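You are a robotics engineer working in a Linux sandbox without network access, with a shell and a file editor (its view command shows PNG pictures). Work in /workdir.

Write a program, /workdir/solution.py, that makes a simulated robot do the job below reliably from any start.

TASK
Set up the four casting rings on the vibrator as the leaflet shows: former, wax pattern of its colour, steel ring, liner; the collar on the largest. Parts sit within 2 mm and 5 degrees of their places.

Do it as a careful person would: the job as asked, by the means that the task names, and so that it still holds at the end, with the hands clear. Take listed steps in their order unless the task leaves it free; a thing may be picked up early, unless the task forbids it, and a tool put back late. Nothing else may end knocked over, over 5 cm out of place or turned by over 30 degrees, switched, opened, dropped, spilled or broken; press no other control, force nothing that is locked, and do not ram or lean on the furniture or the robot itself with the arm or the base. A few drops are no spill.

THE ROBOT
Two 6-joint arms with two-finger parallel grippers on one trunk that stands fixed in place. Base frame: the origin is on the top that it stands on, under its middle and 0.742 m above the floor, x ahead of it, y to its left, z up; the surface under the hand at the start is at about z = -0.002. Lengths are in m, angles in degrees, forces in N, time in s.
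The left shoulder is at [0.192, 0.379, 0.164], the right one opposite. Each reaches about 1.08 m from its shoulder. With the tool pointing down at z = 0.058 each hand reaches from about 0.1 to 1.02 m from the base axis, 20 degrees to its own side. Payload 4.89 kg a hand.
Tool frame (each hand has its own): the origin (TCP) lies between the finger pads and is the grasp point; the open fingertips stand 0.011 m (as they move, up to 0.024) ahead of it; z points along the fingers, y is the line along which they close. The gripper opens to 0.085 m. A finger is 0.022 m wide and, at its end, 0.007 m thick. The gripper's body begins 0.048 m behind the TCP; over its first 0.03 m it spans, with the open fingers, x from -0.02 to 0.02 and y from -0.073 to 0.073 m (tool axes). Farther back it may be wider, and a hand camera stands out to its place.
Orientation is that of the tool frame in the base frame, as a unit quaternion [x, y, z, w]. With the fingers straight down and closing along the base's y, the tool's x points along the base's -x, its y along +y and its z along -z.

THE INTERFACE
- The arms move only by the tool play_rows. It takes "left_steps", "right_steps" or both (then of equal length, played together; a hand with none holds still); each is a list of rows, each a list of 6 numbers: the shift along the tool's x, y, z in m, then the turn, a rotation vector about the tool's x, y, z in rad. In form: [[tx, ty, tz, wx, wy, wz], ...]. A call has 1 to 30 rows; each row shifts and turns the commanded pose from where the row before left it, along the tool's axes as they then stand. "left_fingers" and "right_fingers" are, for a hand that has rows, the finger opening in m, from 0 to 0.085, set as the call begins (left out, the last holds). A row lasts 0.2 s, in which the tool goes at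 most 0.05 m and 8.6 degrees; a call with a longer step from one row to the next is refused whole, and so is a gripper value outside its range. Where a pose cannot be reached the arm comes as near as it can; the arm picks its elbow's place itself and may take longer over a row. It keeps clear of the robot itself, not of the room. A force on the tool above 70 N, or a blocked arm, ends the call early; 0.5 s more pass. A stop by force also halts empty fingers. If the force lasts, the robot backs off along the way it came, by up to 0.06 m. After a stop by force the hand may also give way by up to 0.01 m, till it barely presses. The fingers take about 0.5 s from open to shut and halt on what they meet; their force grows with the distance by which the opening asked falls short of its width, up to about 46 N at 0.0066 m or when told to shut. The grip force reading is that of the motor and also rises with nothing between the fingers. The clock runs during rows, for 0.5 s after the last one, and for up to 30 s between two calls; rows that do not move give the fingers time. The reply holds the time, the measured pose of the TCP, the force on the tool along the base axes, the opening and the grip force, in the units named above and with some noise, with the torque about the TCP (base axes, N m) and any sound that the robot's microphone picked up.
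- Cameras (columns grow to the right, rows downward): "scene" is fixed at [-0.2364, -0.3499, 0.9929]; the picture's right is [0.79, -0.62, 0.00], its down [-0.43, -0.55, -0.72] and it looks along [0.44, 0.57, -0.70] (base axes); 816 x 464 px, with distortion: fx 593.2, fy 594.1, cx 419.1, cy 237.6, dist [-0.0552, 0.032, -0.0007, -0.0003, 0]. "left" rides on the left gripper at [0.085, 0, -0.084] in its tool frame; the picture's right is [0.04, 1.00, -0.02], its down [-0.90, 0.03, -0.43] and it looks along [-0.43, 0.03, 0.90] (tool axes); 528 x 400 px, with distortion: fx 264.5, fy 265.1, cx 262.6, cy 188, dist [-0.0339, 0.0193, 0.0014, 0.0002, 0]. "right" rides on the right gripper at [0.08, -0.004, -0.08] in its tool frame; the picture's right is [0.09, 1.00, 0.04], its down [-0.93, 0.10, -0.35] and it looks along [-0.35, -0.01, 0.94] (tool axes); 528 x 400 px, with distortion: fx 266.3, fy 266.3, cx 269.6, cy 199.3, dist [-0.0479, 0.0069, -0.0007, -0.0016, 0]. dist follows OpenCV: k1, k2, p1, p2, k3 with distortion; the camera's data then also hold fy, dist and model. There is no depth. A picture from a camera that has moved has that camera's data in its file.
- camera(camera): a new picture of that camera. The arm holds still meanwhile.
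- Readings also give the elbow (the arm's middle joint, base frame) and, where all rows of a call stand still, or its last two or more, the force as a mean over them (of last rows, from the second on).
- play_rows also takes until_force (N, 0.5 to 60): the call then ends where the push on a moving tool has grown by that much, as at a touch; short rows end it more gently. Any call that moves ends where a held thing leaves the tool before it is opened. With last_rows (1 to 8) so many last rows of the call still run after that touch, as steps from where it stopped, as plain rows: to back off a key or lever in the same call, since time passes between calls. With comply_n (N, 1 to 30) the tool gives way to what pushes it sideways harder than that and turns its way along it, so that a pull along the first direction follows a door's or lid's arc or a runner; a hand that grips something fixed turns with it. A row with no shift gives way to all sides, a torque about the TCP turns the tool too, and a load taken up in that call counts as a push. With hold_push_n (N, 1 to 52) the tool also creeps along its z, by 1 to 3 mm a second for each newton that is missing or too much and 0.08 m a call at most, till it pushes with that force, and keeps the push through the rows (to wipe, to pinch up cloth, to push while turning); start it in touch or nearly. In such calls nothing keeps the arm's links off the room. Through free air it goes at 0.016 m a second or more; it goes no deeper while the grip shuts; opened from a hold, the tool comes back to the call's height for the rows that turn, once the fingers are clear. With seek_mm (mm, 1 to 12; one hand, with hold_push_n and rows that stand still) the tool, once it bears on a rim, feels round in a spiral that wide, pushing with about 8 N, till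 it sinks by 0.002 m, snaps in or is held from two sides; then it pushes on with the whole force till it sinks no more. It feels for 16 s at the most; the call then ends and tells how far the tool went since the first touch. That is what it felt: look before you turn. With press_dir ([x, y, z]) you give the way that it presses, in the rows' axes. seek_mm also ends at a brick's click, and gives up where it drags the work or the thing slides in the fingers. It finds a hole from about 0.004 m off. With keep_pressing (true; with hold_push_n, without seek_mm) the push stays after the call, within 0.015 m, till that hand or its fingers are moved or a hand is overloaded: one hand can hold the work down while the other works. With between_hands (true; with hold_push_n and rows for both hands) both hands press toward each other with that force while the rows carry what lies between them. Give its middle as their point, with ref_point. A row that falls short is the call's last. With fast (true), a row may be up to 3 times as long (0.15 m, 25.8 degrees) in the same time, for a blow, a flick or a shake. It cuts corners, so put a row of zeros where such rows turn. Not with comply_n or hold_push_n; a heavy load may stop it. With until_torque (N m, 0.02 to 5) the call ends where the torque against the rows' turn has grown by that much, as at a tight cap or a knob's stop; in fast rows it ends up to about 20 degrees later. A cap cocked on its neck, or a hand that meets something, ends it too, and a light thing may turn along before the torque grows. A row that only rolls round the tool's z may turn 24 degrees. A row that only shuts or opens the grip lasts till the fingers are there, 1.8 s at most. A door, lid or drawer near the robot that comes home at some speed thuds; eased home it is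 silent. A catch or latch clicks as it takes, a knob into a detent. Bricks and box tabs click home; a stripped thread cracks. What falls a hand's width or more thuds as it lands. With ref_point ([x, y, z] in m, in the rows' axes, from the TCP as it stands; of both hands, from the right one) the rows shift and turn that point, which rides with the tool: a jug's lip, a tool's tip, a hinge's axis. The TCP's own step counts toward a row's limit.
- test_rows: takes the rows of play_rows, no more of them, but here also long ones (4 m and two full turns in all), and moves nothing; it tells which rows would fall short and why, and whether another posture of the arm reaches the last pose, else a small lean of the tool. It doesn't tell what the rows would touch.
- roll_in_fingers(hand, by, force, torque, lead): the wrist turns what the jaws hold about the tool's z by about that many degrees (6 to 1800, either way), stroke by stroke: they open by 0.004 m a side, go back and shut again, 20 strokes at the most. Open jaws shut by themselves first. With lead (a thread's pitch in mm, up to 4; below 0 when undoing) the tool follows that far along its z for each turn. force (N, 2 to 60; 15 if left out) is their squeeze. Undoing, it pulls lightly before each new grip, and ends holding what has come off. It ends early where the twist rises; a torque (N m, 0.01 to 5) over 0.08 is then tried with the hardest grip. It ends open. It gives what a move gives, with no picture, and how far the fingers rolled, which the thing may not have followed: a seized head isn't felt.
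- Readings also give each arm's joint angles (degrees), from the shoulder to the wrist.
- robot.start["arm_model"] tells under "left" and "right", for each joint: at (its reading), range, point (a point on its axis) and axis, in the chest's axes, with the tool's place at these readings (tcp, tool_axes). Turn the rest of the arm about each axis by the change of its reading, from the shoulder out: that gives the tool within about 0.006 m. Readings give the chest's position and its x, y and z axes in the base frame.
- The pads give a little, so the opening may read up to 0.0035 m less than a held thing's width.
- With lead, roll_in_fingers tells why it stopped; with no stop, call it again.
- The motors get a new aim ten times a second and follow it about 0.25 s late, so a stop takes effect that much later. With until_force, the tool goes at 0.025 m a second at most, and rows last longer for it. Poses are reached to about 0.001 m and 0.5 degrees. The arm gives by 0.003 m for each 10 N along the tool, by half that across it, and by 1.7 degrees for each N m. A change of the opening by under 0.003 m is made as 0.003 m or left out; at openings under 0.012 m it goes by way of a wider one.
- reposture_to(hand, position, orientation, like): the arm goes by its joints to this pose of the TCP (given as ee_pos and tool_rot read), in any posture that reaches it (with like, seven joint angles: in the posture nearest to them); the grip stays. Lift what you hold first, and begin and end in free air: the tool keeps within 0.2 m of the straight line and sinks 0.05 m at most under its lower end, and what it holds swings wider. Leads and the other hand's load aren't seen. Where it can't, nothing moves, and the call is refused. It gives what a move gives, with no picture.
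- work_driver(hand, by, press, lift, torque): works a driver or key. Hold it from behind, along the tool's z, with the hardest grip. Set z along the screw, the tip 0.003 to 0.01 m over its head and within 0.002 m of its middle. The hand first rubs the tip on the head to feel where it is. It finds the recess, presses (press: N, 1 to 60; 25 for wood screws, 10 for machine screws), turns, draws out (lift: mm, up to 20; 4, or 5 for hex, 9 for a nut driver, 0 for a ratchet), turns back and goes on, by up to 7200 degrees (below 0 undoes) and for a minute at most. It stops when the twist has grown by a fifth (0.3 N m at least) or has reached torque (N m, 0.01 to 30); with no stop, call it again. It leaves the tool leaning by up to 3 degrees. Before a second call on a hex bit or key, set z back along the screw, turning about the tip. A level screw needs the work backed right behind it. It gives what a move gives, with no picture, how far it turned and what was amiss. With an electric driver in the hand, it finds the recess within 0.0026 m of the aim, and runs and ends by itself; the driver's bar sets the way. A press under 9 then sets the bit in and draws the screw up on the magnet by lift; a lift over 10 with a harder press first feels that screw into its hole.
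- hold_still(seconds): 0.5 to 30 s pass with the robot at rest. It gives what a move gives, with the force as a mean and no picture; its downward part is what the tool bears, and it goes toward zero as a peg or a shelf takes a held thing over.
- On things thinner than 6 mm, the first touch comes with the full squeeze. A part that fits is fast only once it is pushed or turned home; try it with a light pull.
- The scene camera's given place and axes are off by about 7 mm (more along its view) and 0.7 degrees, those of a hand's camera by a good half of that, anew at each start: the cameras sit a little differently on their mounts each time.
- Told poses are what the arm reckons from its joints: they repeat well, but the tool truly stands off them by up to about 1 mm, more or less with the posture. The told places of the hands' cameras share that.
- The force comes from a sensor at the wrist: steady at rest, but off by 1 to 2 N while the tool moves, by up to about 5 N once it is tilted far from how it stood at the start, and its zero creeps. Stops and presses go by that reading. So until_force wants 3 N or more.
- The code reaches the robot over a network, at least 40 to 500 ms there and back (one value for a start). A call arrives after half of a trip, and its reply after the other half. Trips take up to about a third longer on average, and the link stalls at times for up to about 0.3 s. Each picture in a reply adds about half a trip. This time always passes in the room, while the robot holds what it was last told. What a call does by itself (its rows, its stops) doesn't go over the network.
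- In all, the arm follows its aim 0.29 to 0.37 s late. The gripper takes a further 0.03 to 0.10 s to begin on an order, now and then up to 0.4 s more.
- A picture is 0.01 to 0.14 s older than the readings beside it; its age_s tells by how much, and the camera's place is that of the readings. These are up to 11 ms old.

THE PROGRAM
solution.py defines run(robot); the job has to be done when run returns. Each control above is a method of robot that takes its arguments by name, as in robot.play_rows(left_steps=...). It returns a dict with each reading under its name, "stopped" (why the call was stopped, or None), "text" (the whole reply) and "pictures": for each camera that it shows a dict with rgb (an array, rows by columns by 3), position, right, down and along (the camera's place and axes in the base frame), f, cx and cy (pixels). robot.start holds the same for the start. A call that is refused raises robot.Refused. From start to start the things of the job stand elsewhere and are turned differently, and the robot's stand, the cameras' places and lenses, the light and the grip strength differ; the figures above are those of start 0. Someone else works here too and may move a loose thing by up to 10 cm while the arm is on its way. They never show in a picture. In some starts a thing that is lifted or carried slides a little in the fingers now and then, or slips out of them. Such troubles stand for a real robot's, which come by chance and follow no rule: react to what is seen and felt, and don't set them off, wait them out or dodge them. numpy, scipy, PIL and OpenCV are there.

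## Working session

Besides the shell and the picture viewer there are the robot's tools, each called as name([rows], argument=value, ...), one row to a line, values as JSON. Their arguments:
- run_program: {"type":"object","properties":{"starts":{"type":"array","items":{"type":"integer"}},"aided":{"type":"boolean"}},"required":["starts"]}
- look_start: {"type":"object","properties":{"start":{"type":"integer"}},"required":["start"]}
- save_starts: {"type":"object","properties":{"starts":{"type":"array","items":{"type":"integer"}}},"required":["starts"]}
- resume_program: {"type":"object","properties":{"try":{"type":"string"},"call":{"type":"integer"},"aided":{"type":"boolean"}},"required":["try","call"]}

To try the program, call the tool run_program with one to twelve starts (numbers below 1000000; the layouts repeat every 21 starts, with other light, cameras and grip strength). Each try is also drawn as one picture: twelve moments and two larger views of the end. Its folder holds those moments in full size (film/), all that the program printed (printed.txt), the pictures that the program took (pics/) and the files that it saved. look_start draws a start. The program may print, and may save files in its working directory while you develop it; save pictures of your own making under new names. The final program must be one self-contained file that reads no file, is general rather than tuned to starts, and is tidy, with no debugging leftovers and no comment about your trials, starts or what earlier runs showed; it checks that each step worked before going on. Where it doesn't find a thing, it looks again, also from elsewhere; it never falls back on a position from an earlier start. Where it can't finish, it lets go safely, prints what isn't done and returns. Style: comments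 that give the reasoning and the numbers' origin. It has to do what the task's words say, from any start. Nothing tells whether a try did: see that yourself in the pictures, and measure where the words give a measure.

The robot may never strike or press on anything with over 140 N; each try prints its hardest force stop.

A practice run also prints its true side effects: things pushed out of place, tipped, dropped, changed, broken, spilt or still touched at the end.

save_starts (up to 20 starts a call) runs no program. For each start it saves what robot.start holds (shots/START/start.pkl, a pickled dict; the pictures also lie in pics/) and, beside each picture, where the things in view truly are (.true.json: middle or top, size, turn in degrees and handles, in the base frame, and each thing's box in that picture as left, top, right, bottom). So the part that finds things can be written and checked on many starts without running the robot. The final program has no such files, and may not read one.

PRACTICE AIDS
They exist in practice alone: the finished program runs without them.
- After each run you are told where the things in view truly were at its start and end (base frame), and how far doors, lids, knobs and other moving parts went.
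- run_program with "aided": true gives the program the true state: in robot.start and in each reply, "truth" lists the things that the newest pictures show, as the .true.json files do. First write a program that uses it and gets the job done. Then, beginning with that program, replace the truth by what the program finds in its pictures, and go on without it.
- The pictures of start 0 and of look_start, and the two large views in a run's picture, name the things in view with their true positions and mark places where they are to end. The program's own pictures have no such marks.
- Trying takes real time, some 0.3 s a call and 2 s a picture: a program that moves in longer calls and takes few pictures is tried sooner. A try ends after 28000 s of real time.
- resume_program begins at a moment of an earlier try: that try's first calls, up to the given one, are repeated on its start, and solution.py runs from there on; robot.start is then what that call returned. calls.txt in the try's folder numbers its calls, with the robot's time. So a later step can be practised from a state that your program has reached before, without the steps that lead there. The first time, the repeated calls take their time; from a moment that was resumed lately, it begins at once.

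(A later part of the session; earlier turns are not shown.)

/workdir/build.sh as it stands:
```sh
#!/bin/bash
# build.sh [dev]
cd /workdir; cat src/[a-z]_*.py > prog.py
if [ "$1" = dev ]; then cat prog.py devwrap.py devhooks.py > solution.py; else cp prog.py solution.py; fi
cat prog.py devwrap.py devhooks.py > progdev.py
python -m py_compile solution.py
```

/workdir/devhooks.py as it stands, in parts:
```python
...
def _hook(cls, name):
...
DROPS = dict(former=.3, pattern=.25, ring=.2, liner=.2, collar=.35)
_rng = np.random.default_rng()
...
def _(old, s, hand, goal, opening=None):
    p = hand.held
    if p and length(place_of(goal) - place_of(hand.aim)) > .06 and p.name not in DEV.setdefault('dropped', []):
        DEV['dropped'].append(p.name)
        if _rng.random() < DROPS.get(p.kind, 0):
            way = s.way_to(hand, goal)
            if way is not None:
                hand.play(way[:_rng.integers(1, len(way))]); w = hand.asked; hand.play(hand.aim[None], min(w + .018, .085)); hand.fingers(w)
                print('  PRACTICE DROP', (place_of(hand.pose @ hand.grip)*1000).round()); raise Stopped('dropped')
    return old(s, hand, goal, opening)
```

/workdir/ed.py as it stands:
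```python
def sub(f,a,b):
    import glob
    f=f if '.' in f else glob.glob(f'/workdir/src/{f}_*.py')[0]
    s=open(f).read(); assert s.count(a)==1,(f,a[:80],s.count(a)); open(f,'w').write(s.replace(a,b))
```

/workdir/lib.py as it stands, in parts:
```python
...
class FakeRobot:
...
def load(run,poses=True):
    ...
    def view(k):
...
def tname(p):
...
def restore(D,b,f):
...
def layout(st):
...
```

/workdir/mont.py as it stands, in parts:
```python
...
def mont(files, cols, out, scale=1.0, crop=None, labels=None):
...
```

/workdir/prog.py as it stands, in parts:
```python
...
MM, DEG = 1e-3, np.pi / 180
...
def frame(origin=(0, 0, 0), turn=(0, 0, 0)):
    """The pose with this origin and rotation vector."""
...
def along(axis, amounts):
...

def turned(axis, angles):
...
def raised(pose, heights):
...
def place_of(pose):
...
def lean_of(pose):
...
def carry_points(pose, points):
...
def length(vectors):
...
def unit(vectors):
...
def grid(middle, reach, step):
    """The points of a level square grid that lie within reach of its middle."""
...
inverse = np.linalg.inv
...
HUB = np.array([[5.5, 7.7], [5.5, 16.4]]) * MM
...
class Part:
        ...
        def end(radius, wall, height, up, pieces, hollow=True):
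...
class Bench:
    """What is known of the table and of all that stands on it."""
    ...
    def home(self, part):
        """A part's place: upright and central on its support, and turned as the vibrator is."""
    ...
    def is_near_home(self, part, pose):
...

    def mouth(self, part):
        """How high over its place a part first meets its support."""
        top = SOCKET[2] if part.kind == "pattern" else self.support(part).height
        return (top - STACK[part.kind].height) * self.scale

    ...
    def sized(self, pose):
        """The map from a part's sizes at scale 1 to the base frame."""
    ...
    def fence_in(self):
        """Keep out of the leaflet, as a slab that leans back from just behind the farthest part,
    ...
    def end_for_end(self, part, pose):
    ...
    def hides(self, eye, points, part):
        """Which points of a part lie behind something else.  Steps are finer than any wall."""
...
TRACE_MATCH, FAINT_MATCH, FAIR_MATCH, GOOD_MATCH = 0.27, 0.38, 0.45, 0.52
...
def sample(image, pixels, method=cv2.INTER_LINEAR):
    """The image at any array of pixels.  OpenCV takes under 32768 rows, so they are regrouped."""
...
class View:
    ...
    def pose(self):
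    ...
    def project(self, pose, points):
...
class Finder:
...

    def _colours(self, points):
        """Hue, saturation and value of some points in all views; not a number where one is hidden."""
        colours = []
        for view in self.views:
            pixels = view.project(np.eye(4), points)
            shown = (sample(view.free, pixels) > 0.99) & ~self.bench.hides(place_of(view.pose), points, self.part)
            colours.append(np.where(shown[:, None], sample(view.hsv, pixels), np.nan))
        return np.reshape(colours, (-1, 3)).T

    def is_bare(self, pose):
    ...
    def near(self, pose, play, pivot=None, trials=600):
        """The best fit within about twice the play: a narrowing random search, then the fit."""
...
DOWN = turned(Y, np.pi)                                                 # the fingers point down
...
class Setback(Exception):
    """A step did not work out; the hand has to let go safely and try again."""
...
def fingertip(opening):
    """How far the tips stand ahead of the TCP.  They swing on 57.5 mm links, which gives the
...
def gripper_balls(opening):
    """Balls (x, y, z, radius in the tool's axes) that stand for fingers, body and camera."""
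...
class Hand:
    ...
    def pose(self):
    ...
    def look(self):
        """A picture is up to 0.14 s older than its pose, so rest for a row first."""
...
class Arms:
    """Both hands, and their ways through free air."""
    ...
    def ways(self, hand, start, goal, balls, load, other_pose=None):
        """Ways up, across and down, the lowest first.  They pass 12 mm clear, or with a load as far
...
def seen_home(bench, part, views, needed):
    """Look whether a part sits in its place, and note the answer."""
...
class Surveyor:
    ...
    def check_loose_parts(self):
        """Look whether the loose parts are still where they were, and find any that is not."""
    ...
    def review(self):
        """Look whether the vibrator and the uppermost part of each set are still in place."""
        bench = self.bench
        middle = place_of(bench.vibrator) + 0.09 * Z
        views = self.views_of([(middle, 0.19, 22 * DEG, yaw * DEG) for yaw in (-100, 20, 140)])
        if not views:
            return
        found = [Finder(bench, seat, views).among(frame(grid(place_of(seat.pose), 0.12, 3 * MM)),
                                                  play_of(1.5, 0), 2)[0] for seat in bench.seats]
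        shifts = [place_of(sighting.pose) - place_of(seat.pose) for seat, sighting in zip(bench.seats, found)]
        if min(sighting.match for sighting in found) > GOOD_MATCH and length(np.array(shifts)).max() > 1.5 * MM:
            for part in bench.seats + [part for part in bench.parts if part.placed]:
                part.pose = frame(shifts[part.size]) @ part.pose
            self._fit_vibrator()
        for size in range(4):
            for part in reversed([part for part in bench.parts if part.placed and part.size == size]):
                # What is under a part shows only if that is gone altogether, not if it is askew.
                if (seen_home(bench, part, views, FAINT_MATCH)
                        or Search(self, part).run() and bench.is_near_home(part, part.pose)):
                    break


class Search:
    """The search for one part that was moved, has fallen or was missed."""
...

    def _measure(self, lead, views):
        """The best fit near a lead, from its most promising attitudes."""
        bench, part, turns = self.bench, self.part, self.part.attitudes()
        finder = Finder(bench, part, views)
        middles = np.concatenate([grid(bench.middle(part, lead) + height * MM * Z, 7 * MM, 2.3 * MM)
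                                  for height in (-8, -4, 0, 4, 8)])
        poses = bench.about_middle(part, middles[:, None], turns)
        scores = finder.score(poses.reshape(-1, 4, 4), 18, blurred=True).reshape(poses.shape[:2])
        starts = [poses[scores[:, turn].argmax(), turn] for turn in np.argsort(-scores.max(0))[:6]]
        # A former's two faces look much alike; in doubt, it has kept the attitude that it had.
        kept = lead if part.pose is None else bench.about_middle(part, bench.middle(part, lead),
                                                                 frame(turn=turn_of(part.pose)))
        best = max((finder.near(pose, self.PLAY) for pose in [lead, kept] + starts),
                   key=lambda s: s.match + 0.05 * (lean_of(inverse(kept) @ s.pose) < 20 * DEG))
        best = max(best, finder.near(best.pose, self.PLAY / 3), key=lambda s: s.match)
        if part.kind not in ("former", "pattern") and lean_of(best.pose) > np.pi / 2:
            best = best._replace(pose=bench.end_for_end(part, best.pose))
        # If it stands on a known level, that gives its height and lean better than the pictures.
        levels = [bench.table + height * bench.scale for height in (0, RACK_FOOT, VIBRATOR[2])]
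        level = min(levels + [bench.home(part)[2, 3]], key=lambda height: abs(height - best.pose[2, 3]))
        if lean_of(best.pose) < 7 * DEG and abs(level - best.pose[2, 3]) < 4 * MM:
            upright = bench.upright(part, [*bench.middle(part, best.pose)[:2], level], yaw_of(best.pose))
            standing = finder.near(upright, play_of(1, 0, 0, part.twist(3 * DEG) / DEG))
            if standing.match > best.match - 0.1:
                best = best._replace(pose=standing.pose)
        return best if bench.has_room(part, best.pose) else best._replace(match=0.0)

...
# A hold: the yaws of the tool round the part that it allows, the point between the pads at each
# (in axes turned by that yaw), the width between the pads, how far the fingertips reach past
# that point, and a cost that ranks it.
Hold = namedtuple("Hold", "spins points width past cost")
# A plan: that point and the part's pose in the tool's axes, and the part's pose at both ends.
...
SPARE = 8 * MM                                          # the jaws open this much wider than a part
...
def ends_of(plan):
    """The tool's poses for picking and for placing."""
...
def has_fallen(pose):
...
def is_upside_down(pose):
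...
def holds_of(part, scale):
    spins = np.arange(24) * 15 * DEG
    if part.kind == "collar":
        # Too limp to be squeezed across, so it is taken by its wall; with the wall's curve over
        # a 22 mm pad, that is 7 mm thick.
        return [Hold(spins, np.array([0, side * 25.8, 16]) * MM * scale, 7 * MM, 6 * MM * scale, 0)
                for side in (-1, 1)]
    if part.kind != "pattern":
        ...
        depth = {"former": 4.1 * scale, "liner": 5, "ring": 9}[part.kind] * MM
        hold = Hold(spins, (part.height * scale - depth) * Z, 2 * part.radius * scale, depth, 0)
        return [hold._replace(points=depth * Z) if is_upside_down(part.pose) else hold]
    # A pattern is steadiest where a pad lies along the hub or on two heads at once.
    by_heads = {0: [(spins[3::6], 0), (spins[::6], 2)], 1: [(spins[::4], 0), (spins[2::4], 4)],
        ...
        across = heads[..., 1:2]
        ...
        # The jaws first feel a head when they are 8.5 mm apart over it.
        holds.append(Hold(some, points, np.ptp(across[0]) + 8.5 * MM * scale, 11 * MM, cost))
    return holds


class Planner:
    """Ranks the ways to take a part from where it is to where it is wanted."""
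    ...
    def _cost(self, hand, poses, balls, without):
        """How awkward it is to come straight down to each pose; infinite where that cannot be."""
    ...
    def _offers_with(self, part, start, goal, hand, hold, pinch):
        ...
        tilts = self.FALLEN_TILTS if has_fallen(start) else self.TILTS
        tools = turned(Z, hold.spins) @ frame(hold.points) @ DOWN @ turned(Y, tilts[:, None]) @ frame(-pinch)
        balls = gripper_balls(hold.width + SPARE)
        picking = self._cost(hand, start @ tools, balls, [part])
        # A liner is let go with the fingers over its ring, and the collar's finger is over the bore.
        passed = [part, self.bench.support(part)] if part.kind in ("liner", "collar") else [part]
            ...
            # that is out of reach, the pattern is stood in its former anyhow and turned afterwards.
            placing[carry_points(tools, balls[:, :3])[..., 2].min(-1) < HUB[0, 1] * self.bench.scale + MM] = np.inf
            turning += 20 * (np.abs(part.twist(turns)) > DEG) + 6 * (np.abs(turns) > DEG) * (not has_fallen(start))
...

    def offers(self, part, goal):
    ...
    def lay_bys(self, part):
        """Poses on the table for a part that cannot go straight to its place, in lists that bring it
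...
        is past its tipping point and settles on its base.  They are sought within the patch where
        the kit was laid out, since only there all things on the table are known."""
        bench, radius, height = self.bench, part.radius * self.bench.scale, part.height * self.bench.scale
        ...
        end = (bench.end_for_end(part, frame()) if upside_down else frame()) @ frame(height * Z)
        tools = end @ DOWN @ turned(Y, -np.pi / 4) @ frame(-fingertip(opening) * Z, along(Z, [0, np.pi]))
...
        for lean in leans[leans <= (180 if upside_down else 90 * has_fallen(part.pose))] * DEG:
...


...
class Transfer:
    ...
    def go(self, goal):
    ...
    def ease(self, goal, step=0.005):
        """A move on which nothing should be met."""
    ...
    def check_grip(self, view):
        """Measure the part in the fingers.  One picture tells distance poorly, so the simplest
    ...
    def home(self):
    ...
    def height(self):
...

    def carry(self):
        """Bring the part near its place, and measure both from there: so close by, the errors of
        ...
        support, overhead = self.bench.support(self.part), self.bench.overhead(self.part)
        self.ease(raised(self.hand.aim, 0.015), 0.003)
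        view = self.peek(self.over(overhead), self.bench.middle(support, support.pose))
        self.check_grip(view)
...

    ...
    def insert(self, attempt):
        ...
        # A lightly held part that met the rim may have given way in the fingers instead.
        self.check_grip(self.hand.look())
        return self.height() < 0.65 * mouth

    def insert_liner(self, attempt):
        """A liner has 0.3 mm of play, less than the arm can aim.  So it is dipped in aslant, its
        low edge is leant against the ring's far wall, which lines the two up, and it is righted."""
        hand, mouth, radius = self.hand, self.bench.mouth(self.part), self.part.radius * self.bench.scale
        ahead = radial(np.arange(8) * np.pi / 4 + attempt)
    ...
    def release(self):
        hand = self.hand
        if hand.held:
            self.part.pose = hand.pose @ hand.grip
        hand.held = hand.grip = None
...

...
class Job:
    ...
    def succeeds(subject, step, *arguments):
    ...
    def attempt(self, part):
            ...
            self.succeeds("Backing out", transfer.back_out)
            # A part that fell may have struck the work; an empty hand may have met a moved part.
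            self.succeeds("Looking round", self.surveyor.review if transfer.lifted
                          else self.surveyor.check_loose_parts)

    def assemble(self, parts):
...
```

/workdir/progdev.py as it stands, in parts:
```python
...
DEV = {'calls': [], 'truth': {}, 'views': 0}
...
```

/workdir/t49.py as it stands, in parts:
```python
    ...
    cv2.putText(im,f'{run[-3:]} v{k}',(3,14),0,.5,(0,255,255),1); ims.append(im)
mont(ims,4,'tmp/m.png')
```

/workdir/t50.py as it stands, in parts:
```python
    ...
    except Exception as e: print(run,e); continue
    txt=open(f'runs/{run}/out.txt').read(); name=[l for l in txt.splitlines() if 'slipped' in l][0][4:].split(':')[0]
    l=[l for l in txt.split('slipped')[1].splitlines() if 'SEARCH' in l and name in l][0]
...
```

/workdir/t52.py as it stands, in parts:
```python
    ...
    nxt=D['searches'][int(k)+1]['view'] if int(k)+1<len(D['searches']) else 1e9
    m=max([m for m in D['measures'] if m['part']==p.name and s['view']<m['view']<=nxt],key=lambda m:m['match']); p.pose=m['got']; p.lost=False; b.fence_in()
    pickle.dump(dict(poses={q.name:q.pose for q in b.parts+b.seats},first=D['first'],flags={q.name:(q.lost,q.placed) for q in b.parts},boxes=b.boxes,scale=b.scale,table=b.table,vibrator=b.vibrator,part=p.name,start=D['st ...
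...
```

```bash
cd /workdir && export OMP_NUM_THREADS=1 && cat > t53.py <<'E'
from lib import *
import re,gc
out=[];ims=[]
for d in sorted(glob.glob('runs/0*_start*')):
    run=d[5:]
    try: txt=open(d+'/out.txt').read()
    except: continue
    if int(run[:3])<18 or not re.search(r'SEARCH#\d+ \w+ \w+ former True placed False \[.*?\] (8\d|9\d|1\d\d) ',txt): continue
    try: D,b,arms,view=load(run)
    except Exception as e: print(run,e); continue
    for k,m in enumerate(D['measures']):
        if 'former' not in m['part'] or m['match']<.5: continue
        p=restore(D,b,m); pose=m['got']; vs=[view(i) for i in range(m['view']-m['n'],m['view'])]; row=[]
        for v in vs:
            eye=unit(place_of(inverse(pose)@v.pose)); 
            if abs(eye[2])<.3: continue
            pts=carry_points(b.sized(pose),grid(p.height*(eye[2]>0)*Z,.75*p.radius,1*MM)); px=v.project(np.eye(4),pts)
            ok=(sample(v.free,px)>.99)&~b.hides(place_of(v.pose),pts,p)
            if ok.mean()<.5: continue
            V=v.hsv[...,2]; a=cv2.GaussianBlur(V,(0,0),1); g=cv2.GaussianBlur(V,(0,0),2.5)
            val=sample(v.hsv,px)[ok,2]; r=np.abs(sample(a-g,px)[ok]).mean()/val.mean()
            row.append(f"{eye[2]:+.1f}:{val.std()/val.mean():.2f}/{r*100:.1f}")
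            if lean_of(pose)>1:
                c=px.mean(0).round(); s=2; im=cv2.warpAffine(v.rgb[...,::-1].copy(),np.array([[1,0,55-c[0]],[0,1,55-c[1]]]),(110,110)).clip(0,255).astype(np.uint8); cv2.putText(im,row[-1],(0,10),0,.36,(0,255,255),1); cv2.putText(im,f'{run[-3:]}#{k}',(0,106),0,.36,(0,255,255),1); ims.append(im)
        t=vs[-1].truth.get(tname(p)); print(run[-3:],k,p.colour,round(m['match'],2),'lean',round(lean_of(pose)/DEG),'T',t and t['tilt'],' '.join(row))
    del D,view,vs; gc.collect()
mont(ims,11,'tmp/m.png')
E
python t53.py
```

```text
t18 1 green 0.53 lean 179 T 180 -0.9:0.08/0.3 -0.9:0.11/0.3 -0.9:0.18/0.4
t18 7 green 0.59 lean 179 T 180 -0.9:0.03/0.3 -0.9:0.06/0.2 -0.9:0.11/0.4
t18 8 green 0.51 lean 90 T 90 +0.4:0.40/7.5 -0.4:0.05/0.8
t28 0 green 0.71 lean 178 T None -0.9:0.04/0.4 -0.9:0.03/0.3 -0.9:0.02/0.3
t28 0 yellow 0.79 lean 0 T None +0.9:0.43/8.6 +0.9:0.36/6.5 +0.9:0.49/10.7
t28 1 green 0.58 lean 178 T None -1.0:0.08/0.2 -0.9:0.06/0.4 -0.9:0.03/0.3 -0.9:0.02/0.3
t28 2 green 0.93 lean 0 T None +0.9:0.32/6.1 +1.0:0.31/5.0 +0.9:0.43/8.1
100 0 yellow 0.95 lean 0 T 0 +0.9:0.30/6.1 +0.9:0.30/7.3 +0.9:0.32/8.8
100 1 green 0.68 lean 90 T 90 +0.5:0.43/5.4
100 2 blue 0.97 lean 0 T 0 +0.9:0.23/4.6 +1.0:0.19/3.6 +0.8:0.33/6.6
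102 0 yellow 0.97 lean 9 T 9 +0.9:0.32/7.9 +0.9:0.28/6.5 +0.8:0.34/9.6
102 1 green 0.96 lean 0 T 0 +0.9:0.29/6.2 +0.9:0.29/5.1 +0.9:0.44/8.4
102 2 green 0.92 lean 0 T 0 +0.9:0.29/6.4 +0.9:0.30/5.1 +0.9:0.48/9.7
102 5 blue 0.89 lean 179 T 180 -0.8:0.01/0.2 -0.8:0.02/0.2
102 7 blue 0.68 lean 90 T 90 +0.5:0.06/0.4
102 9 blue 0.79 lean 90 T 90 +0.5:0.06/0.3
102 12 blue 0.73 lean 90 T 90 +0.5:0.06/0.4
102 15 blue 0.74 lean 90 T 90 +0.5:0.06/0.4
102 16 red 0.96 lean 0 T 0 +0.9:0.18/2.8 +0.9:0.17/2.5 +0.9:0.28/3.5
102 21 blue 0.76 lean 90 T 90 +0.5:0.06/0.4
102 23 blue 0.79 lean 90 T 90 +0.5:0.06/0.4
102 24 blue 0.69 lean 2 T 180 +0.9:0.03/0.2 +0.9:0.05/0.2 +0.9:0.03/0.1
102 25 blue 0.73 lean 5 T 174 +0.9:0.04/0.2 +0.9:0.05/0.2 +0.9:0.04/0.2
102 26 blue 0.73 lean 173 T 173 -0.8:0.04/0.2 -0.9:0.05/0.2 -0.9:0.04/0.2
102 27 blue 0.76 lean 173 T 173 -0.8:0.04/0.2 -0.9:0.05/0.2 -0.9:0.03/0.2
102 28 blue 0.7 lean 170 T 170 -0.8:0.04/0.3 -0.9:0.04/0.4 -0.9:0.02/0.3
102 29 blue 0.93 lean 0 T 0 +1.0:0.22/3.9 +0.8:0.30/5.8 +0.9:0.21/4.0
106 0 yellow 0.84 lean 5 T 5 +0.9:0.31/5.6 +0.9:0.32/5.1 +0.9:0.30/5.6
106 1 green 0.9 lean 0 T 0 +0.9:0.35/7.2 +0.9:0.35/6.2 +0.9:0.41/6.2
106 3 red 0.77 lean 179 T 180 -0.9:0.05/0.3 -0.9:0.06/0.4 -0.9:0.02/0.3
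106 4 red 0.94 lean 0 T 0 +0.9:0.19/2.7 +1.0:0.18/2.2 +0.9:0.30/3.2
```

View /workdir/tmp/m.png

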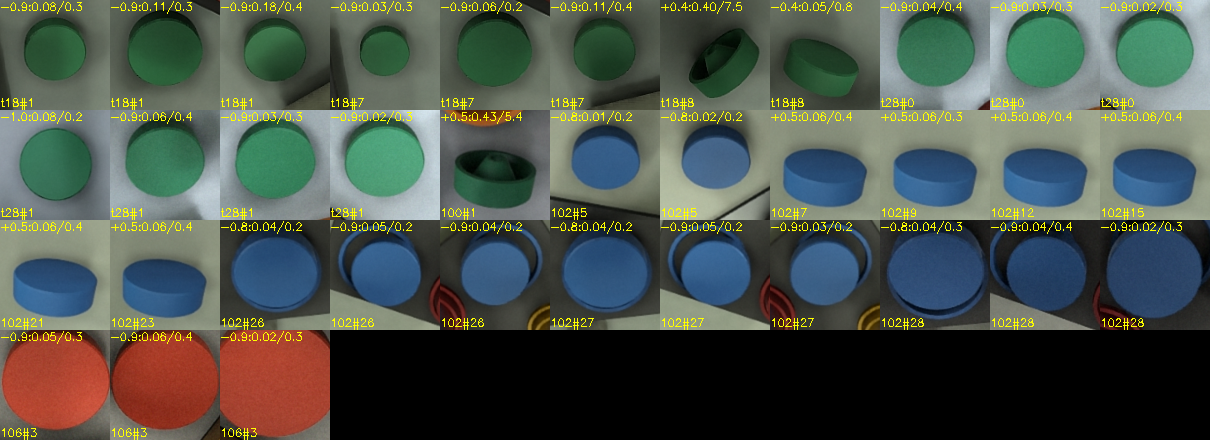

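```bash
cd /workdir && export OMP_NUM_THREADS=1 && sed -n 1,103p src/c_vision.py | grep -v "^$" | sed -n 1,48p; cat > t54.py <<'E'
import json,glob,numpy as np
R={}
for st in range(21):
    T={}
    for f in glob.glob(f'shots/{st}/**/*.true.json',recursive=True):
        j=json.load(open(f)); j=j if isinstance(j,list) else j.get('things',j)
        for t in j: T[t['name']]=t
    s=[T[f'{n} casting ring']['size'][2]/(.054-.003*k) for k,n in enumerate(('large','medium','small','mini')) if f'{n} casting ring' in T]
    if not s: continue
    for n,t in T.items():
        if 'wax pattern' in n and 'rack' not in n: R.setdefault(n,[]).append(t['size'][2]/np.mean(s)*1000)
for n,v in R.items(): print(n,len(v),np.mean(v).round(2),np.std(v).round(2))
E
python t54.py; grep -h -A12 "== large orange collar" runs/019*/out.txt runs/020*/out.txt runs/023*/out.txt| grep -E "insert" | awk '{print $5}' | sort -n | tr '\n' ' '; grep -h "== large orange collar" runs/019*/out.txt runs/020*/out.txt runs/023*/out.txt | awk '{print $9"/"$11}' | sort | uniq -c | tr '\n' ' '
```

```text
# -------------------------------------------------------------------------------------- seeing
# Hue and half its range in degrees, and saturation, in a picture whose greys have been made grey.
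# Orange and yellow are kept narrow, since the wooden rack lies between them.
HUES = {"red": (358, 16, 0.55), "orange": (22, 11, 0.58), "yellow": (47, 13, 0.6),
        "green": (138, 40, 0.36), "blue": (218, 25, 0.46)}
# seen: the share of a part's outline that is in sight; match: the share of that which fits.
Sighting = namedtuple("Sighting", "pose match seen")
# A part that is there reaches 0.55 to 1, a bare place up to 0.4.  The more surely a part is
# expected, the less has to be seen of it.
TRACE_MATCH, FAINT_MATCH, FAIR_MATCH, GOOD_MATCH = 0.27, 0.38, 0.45, 0.52
Edges = namedtuple("Edges", "points pixels normals doubt share")
def ramp(values, low, high):
    return np.clip((values - low) / (high - low), 0, 1)
def sample(image, pixels, method=cv2.INTER_LINEAR):
    """The image at any array of pixels.  OpenCV takes under 32768 rows, so they are regrouped."""
    flat = pixels.reshape(-1, 2).astype(np.float32)
    rows = np.pad(flat, ((0, 256 - len(flat) % 256), (0, 0))).reshape(-1, 256, 2)
    values = cv2.remap(image, rows, None, method).reshape((-1,) + image.shape[2:])
    return values[:len(flat)].reshape(pixels.shape[:-1] + image.shape[2:])
class View:
    """One picture of a hand camera, freed of lens distortion."""
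    def __init__(self, picture, hand):
        self.hand = hand
        self.told = camera_pose(picture)
        self.focal = np.array([picture["f"], picture.get("fy", picture["f"])])
        self.centre = np.array([picture["cx"], picture["cy"]])
        self.size = np.array(picture["rgb"].shape[1::-1])
        lens = np.vstack([np.column_stack([np.diag(self.focal), self.centre]), Z])
        maps = cv2.initUndistortRectifyMap(lens, np.array(picture.get("dist", [0.0] * 5), float),
                                           None, lens, self.size.tolist(), cv2.CV_32FC1)
        self.rgb = cv2.remap(picture["rgb"].astype(np.float32), *maps, cv2.INTER_CUBIC,
                             borderMode=cv2.BORDER_REPLICATE).clip(0, 255)
        self.free = np.zeros(self.rgb.shape[:2], np.float32)
        self.free[4:-4, 4:-4] = 1
        for block in hand.blocks():
            if carry_points(inverse(self.pose), block)[:, 2].max() > 0.03:
                corners = self.project(np.eye(4), block).round().astype(np.int32)
                cv2.fillConvexPoly(self.free, cv2.convexHull(corners), 0)
        self.free = cv2.erode(self.free, np.ones((7, 7)))
        self._find_grain()
        self._balance_colours()
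    def _find_grain(self):
        """The edges' directions, at doubled angle and with a length of up to 1 however faint
        they are, since steel on a grey table shows little contrast: sharp, and spread out."""
        light = cv2.GaussianBlur(np.sqrt(self.rgb + 5), (0, 0), 0.7)
        right, down = cv2.Sobel(light, -1, 1, 0), cv2.Sobel(light, -1, 0, 1)
        energy = (right ** 2 + down ** 2).sum(2)
        strongest = cv2.dilate(energy, np.ones((3, 3))) + 8 * np.median(energy) + 0.05
red wax pattern 20 32.09 0.31
blue wax pattern 21 32.11 0.31
green wax pattern 19 32.09 0.32
yellow wax pattern 20 32.09 0.31
-0.1 0.2 0.2 0.2 0.3 0.3 0.3 0.3 0.3 0.3 0.4 0.4 0.4 0.4 0.5 0.5 0.5 0.5 0.5 0.5 0.5 0.5 0.6 0.6 0.6 0.6 0.6 0.6 0.7 0.7 1.1 3.1 3.3      40 0/0 
```

```bash
cd /workdir && export OMP_NUM_THREADS=1 && python - <<'E'
from ed import sub
# --- former faces
sub('c','''    def _colours(self, points):
        """Hue, saturation and value of some points in all views; not a number where one is hidden."""
        colours = []
        for view in self.views:
            pixels = view.project(np.eye(4), points)
            shown = (sample(view.free, pixels) > 0.99) & ~self.bench.hides(place_of(view.pose), points, self.part)
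            colours.append(np.where(shown[:, None], sample(view.hsv, pixels), np.nan))
        return np.reshape(colours, (-1, 3)).T
''','''    def _pixels(self, view, points):
        """Where some points are in a view, and which of them are in sight."""
        pixels, hidden = view.project(np.eye(4), points), self.bench.hides(place_of(view.pose), points, self.part)
        return pixels, (sample(view.free, pixels) > 0.99) & ~hidden

    def _colours(self, points):
        """Hue, saturation and value of some points in all views; not a number where one is hidden."""
        colours = []
        for view in self.views:
            pixels, shown = self._pixels(view, points)
            colours.append(np.where(shown[:, None], sample(view.hsv, pixels), np.nan))
        return np.reshape(colours, (-1, 3)).T

    def is_reversed(self, pose):
        """Whether a former's base and open face are the other way round than the pose has them.
        Their outlines are alike, but the base has under 1 % of fine contrast, the other over 2 %."""
        votes = 0
        for view in self.views:
            facing = unit(place_of(inverse(pose) @ view.pose))[2]
            face = grid(self.part.height * (facing > 0) * Z, 0.75 * self.part.radius, MM)
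            pixels, shown = self._pixels(view, carry_points(pose @ self.shape, face))
            if abs(facing) > 0.3 and shown.mean() > 0.5:
                sharp, soft = (sample(cv2.GaussianBlur(view.hsv[..., 2], (0, 0), blur), pixels[shown])
                               for blur in (1, 2.5))
                votes += facing * np.sign(np.abs(sharp - soft).mean() - 0.014 * soft.mean())
        return votes < 0
''')
sub('f','''        # A former's two faces look much alike; in doubt, it has kept the attitude that it had.
''','''        # In doubt, it has kept the attitude that it had.
''')
sub('f','''        best = max(best, finder.near(best.pose, self.PLAY / 3), key=lambda s: s.match)
        if part.kind not in ("former", "pattern") and lean_of(best.pose) > np.pi / 2:
            best = best._replace(pose=bench.end_for_end(part, best.pose))
''','''        best = max(best, finder.near(best.pose, self.PLAY / 3), key=lambda s: s.match)
        if self._is_reversed(finder, best.pose, kept):
            best = best._replace(pose=finder.near(bench.end_for_end(part, best.pose), self.PLAY / 4).pose)
''')
sub('f','''    def _measure(self, lead, views):''','''    def _is_reversed(self, finder, pose, kept):
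        """Whether a fit has the part's ends the wrong way round.  A ring or liner has its top at the
        higher end.  So has the collar, unless it was felt to be otherwise."""
        if self.part.kind == "former":
            return finder.is_reversed(pose)
        upward = Z + 2 * kept[:3, 2] * (self.part.kind == "collar")
        return self.part.kind != "pattern" and pose[:3, 2] @ upward < 0

    def _measure(self, lead, views):''')
# --- review
sub('f','''        for size in range(4):
            for part in reversed([part for part in bench.parts if part.placed and part.size == size]):
                # What is under a part shows only if that is gone altogether, not if it is askew.
                if (seen_home(bench, part, views, FAINT_MATCH)
                        or Search(self, part).run() and bench.is_near_home(part, part.pose)):
                    break
''','''        for part in reversed(bench.parts):
            if part.placed and not bench.is_covered(part) and not seen_home(bench, part, views, FAINT_MATCH):
                Search(self, part).run()
''')
sub('b','''    def mouth(self, part):''','''    def is_covered(self, part):
        """Whether a placed part has another on it, be that in its own place, askew or astray."""
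        later = self.parts[self.parts.index(part) + 1:]
        return any(length((self.middle(other, other.pose) - place_of(part.pose))[:2]) < 0.025
                   for other in self.parts if other.pose is not None and (other in later or not other.placed))

    def mouth(self, part):''')
sub('i','''            # A part that fell may have struck the work; an empty hand may have met a moved part.
            self.succeeds("Looking round", self.surveyor.review if transfer.lifted
                          else self.surveyor.check_loose_parts)
''','''            self.succeeds("Looking round", self.take_stock, transfer)

    def take_stock(self, transfer):
        """A part that fell may have struck the work; an empty hand may have met a moved part."""
        if transfer.lifted:
            Search(self.surveyor, transfer.part).run()
            self.surveyor.review()
        else:
            self.surveyor.check_loose_parts()
''')
# --- lift
sub('h','''    def carry(self):''','''    def lift(self):
        """Go up a little; first aside, if the part may be under the rim of the vibrator's plate."""
        part, hand, (box, half) = self.part, self.hand, self.bench.boxes["vibrator"]
        middle = self.bench.middle(part, inverse(box) @ hand.pose @ hand.grip)
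        outward = box[:3, :3] @ (middle - np.clip(middle, -half, half))
        if middle[2] < half[2] and length(outward) < max(part.radius, part.height / 2) * self.bench.scale + 2 * MM:
            self.ease(frame(5 * MM * unit(outward) + MM * Z) @ hand.aim, 0.003)
        self.ease(raised(hand.aim, 0.015), 0.003)

    def carry(self):''')
sub('h','''        self.ease(raised(self.hand.aim, 0.015), 0.003)
        view =''','''        self.lift()
        view =''')
sub('h','''        hand = self.hand
        self.ease(raised(hand.aim, 0.015), 0.003)
        self.go(''','''        hand = self.hand
        self.lift()
        self.go(''')
# --- collar
sub('h','''        self.check_grip(self.hand.look())
        return self.height() < 0.65 * mouth
''','''        self.check_grip(self.hand.look())
        # The collar's ends look alike, but the wrong one goes 3 mm less far over the ring.
        if self.part.kind == "collar" and abs(self.height() - 3.2 * MM) < 1.2 * MM:
            self.origin, self.hand.grip = self.bench.end_for_end(self.part, np.array([self.origin, self.hand.grip]))
            raise Setback("it is upside down")
        return self.height() < 0.65 * mouth
''')
sub('g','''# (in axes turned by that yaw), the width between the pads, how far the fingertips reach past
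# that point, and a cost that ranks it.
Hold = namedtuple("Hold", "spins points width past cost")''','''# (in axes turned by that yaw), the width between the pads, how far the fingertips reach past
# that point, a cost that ranks it, and the slope of the closing line against the part's base.
Hold = namedtuple("Hold", "spins points width past cost slope", defaults=[0])''')
sub('g','''    spins = np.arange(24) * 15 * DEG
    if part.kind == "collar":''','''    def under_rim(depth):
        return (depth if is_upside_down(part.pose) else part.height * scale - depth) * Z

    spins = np.arange(24) * 15 * DEG
    if part.kind == "collar":''')
sub('g','''        return [Hold(spins, np.array([0, side * 25.8, 16]) * MM * scale, 7 * MM, 6 * MM * scale, 0)
                for side in (-1, 1)]''','''        depth = 6 * MM * scale
        return [Hold(spins, side * 25.8 * MM * scale * Y + under_rim(depth), 7 * MM, depth, 0) for side in (-1, 1)]''')
sub('g','''        hold = Hold(spins, (part.height * scale - depth) * Z, 2 * part.radius * scale, depth, 0)
        return [hold._replace(points=depth * Z) if is_upside_down(part.pose) else hold]
''','''        return [Hold(spins, under_rim(depth), 2 * part.radius * scale, depth, 0)]
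''')
sub('g','''11 * MM, cost))
    return holds''','''11 * MM, cost))
    if has_fallen(part.pose):                           # end to end, to get it away from a wall
        holds.append(Hold(spins, part.height * scale / 2 * Z, part.height * scale, 3.3 * MM, 10, np.pi / 2))
    return holds''')
sub('g','''        tools = turned(Z, hold.spins) @ frame(hold.points) @ DOWN @ turned(Y, tilts[:, None]) @ frame(-pinch)
        balls = gripper_balls(hold.width + SPARE)
        picking = self._cost(hand, start @ tools, balls, [part])
''','''        tools = (turned(Z, hold.spins) @ frame(hold.points, hold.slope * X) @ DOWN
                 @ turned(Y, tilts[:, None]) @ frame(-pinch))
        balls = gripper_balls(hold.width + SPARE)
        levels = carry_points(tools, balls[:, :3])[..., 2] / self.bench.scale      # along the part's axis
        picking = self._cost(hand, start @ tools, balls, [part])
        if part.kind == "collar":
            # A leaning pad that dips deeper than this lies across too much of the wall's curve.
            picking[(levels if is_upside_down(start) else part.height - levels).max(-1) > 15 * MM] = np.inf
''')
sub('g','''placing[carry_points(tools, balls[:, :3])[..., 2].min(-1) < HUB[0, 1] * self.bench.scale + MM] = np.inf''','''placing[levels.min(-1) < HUB[0, 1] + MM] = np.inf''')
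sub('g','''        tools = end @ DOWN @ turned(Y, -np.pi / 4) @ frame(-fingertip(opening) * Z, along(Z, [0, np.pi]))
        leans = np.array({"former": (0, 68, 90, 180), "pattern": (90, 180)}.get(part.kind, (0, 90)))''','''        tools = end @ DOWN @ turned(Y, -np.pi / 4) @ frame(-(fingertip(opening) + SPARE) * Z, along(Z, [0, np.pi]))
        leans = np.array({"former": (0, 68, 90, 180), "pattern": (90, 120, 180)}.get(part.kind, (0, 90, 180)))''')
sub('g','''ever less upright; the last only gives it more room.  A former that is let go at 68 degrees
        is past its tipping point and settles on its base.  They are sought within the patch where
        the kit was laid out, since only there all things on the table are known."""''','''ever less upright; the last only gives it more room.  Past their tipping points, a former
        settles on its base from 68 degrees and a pattern on its side from 120.  The poses lie within
        the patch where the kit was laid out, since only there all things on the table are known."""''')
E
bash build.sh dev; cat >> lib.py <<'E'
def case(name):
    C=pickle.load(open(f'tmp/case_{name}.pkl','rb')); b=Bench(); arms=Arms(FakeRobot(C['start']),b)
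    for h in arms.hands: h.calibrated=True
    b.scale,b.table,b.vibrator=C['scale'],C['table'],C['vibrator']; p=restore(C,b,C); b.fence_in(); arms.resting=lambda h:h is not arms.hands[0]
    return b,arms,p
def show(arms,p,o): return [(round(float(c),1),pl.hand.name[0],round(pl.width*1e3),round(180-lean_of(pl.grip)/DEG),round(pl.pinch[0]*1e3),next(arms.ways(pl.hand,raised(ends_of(pl)[0],.015),raised(ends_of(pl)[1],.02),arms.balls(pl.width,p,pl.grip),p),None) is not None) for c,pl in sorted(o,key=lambda o:o[0])[:2]]
E
cat > t47.py <<'E'
from lib import *
for name in sys.argv[1:]:
    b,arms,p=case(name); P=Planner(arms); t=time.time(); print('##',name,p.name,'direct',show(arms,p,P.offers(p,b.home(p))))
    for goals in P.lay_bys(p):
        n=0
        for g in goals:
            o=P.offers(p,g); n+=len(o); print(' ',round(lean_of(g)/DEG),place_of(g),len(o),show(arms,p,o),round(time.time()-t))
        if n: break
E
python t47.py 023_start101_2 023_start107_1 & python t47.py 023_start107_2 023_start109_3 > tmp/o2; wait; cat tmp/o2
```

```text
## 023_start101_2 medium blue pattern direct []
  90 [0.2  0.18 0.  ] 56 [(27.4, 'l', 31, 90, 8, True), (27.4, 'l', 31, 90, 8, True)] 17
  90 [0.44 0.48 0.  ] 32 [(26.2, 'l', 31, 90, 8, True), (26.2, 'l', 31, 90, 8, True)] 23
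  90 [0.18 0.18 0.  ] 56 [(27.8, 'l', 31, 90, 8, True), (27.8, 'l', 31, 90, 8, True)] 30
## 023_start107_1 mini yellow pattern direct []
  90 [ 0.2   0.53 -0.  ] 162 [(28.8, 'l', 33, 90, -8, True), (28.8, 'l', 33, 90, -8, True)] 27
  90 [ 0.25  0.12 -0.  ] 612 [(12.4, 'l', 11, 95, 0, True), (12.4, 'l', 11, 95, 0, True)] 38
  90 [ 0.49  0.4  -0.  ] 706 [(12.9, 'l', 11, 95, 0, True), (12.9, 'l', 11, 95, 0, True)] 49
## 023_start107_2 medium blue pattern direct []
  90 [0.18 0.56 0.  ] 22 [(30.5, 'l', 33, 90, 8, True), (30.5, 'l', 33, 90, 8, True)] 17
  90 [0.2  0.55 0.  ] 22 [(29.7, 'l', 33, 90, 8, True), (29.7, 'l', 33, 90, 8, True)] 23
  90 [0.23 0.12 0.  ] 62 [(26.2, 'l', 33, 90, 8, True), (26.2, 'l', 33, 90, 8, True)] 29
## 023_start109_3 large red pattern direct []
  90 [0.2  0.56 0.01] 0 [] 12
  90 [0.23 0.15 0.01] 0 [] 16
  90 [0.21 0.59 0.01] 0 [] 20
  120 [0.48 0.49 0.02] 0 [] 29
  120 [0.17 0.18 0.02] 0 [] 33
  180 [0.25 0.14 0.03] 62 [(20.0, 'l', 20, 165, -8, True), (20.0, 'l', 20, 165, -8, True)] 41
  180 [0.48 0.5  0.03] 45 [(19.6, 'l', 20, 165, -8, True), (19.6, 'l', 20, 165, -8, True)] 43
  180 [0.2  0.58 0.03] 30 [(20.8, 'l', 20, 165, -8, True), (20.8, 'l', 20, 165, -8, True)] 45
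```

```bash
cd /workdir && export OMP_NUM_THREADS=1 && python - <<'E'
from ed import sub
sub('g','''    for some, cost in by_heads[part.size]:
        heads = carry_points(turned(Z, -some), part.heads() + 28 * MM * Z) * scale
''','''    level = (26 if is_upside_down(part.pose) else 28) * MM              # the heads are full from 25 to 31
    for some, cost in by_heads[part.size]:
        heads = carry_points(turned(Z, -some), part.heads() + level * Z) * scale
''')
E
bash build.sh dev; python t47.py 023_start109_3 & python t47.py 023_start109_4 > tmp/o2; wait; cat tmp/o2
cat > t55.py <<'E'
from lib import *
for st in (1,5,12):
    b,arms=layout(st); arms.resting=lambda h:h is not arms.hands[0]
    for p in b.parts[:-1]: p.pose=b.home(p); p.placed=True
    p=b.parts[-1]; p.pose=b.end_for_end(p,p.pose); P=Planner(arms)
    print('##',st)
    for goals in P.lay_bys(p):
        o=[x for g in goals for x in P.offers(p,g)]; print(len(goals),show(arms,p,o))
        if o: break
    p.pose=min(o,key=lambda o:o[0])[1].goal; print(' then',round(lean_of(p.pose)/DEG),place_of(p.pose),show(arms,p,P.offers(p,b.home(p))))
E
python t55.py
```

```text
## 023_start109_3 large red pattern direct []
  90 [0.2  0.56 0.01] 0 [] 12
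  90 [0.23 0.15 0.01] 0 [] 16
  90 [0.21 0.59 0.01] 4 [(32.4, 'l', 24, 115, -8, True), (32.4, 'l', 24, 115, -8, True)] 20
## 023_start109_4 large red pattern direct []
  90 [0.2  0.56 0.01] 0 [] 12
  90 [0.23 0.15 0.01] 0 [] 16
  90 [0.21 0.59 0.01] 0 [] 20
  120 [0.48 0.49 0.02] 58 [(20.2, 'l', 24, 145, -8, True), (20.2, 'l', 24, 145, -8, True)] 29
  120 [0.17 0.18 0.02] 51 [(21.0, 'l', 24, 145, 8, True), (21.0, 'l', 24, 145, 8, True)] 33
## 1
0 []
3 [(12.9, 'l', 7, 135, -4, True), (12.9, 'l', 7, 135, -4, True)]
 then 90 [0.22 0.59 0.03] []
## 5
0 []
2 [(13.0, 'l', 7, 135, -4, True), (13.0, 'l', 7, 135, -4, True)]
 then 90 [0.15 0.22 0.02] [(18.0, 'r', 7, 55, 4, True), (18.0, 'r', 7, 55, 4, True)]
## 12
0 []
3 [(13.4, 'l', 7, 135, 4, True), (13.4, 'l', 7, 135, 4, True)]
 then 90 [0.17 0.17 0.02] [(16.8, 'l', 7, 35, 4, True), (16.8, 'l', 7, 35, 4, True)]
```

```bash
cd /workdir && python - <<'E'
s=open('devhooks.py').read()
import re
s=re.sub(r'^DROPS = .*$','''DROPS = dict(former=.5, pattern=.85)
DRILL = True
@_hook(Job, 'assemble')
def _(old, s, parts):
    if DRILL:
        parts = [p for p in parts if p.kind in ('former', 'pattern') or p.size == 0]
        if all(p.placed for p in parts) or DEV.setdefault('rounds', []).count(len(parts)): return
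        DEV['rounds'].append(len(parts)); c = parts[-1]
        if c.kind == 'collar': c.pose = s.bench.end_for_end(c, c.pose); parts = [c]
    return old(s, parts)''',s,flags=re.M)
s=s.replace("way[:_rng.integers(1, len(way))]","way[:1 + int(_rng.random() ** 1.5 * (len(way) - 1))]")
open('devhooks.py','w').write(s)
E
bash build.sh dev; rm runs/00*/log.pkl runs/01[0-5]*/log.pkl
```

```text
(no output)
```

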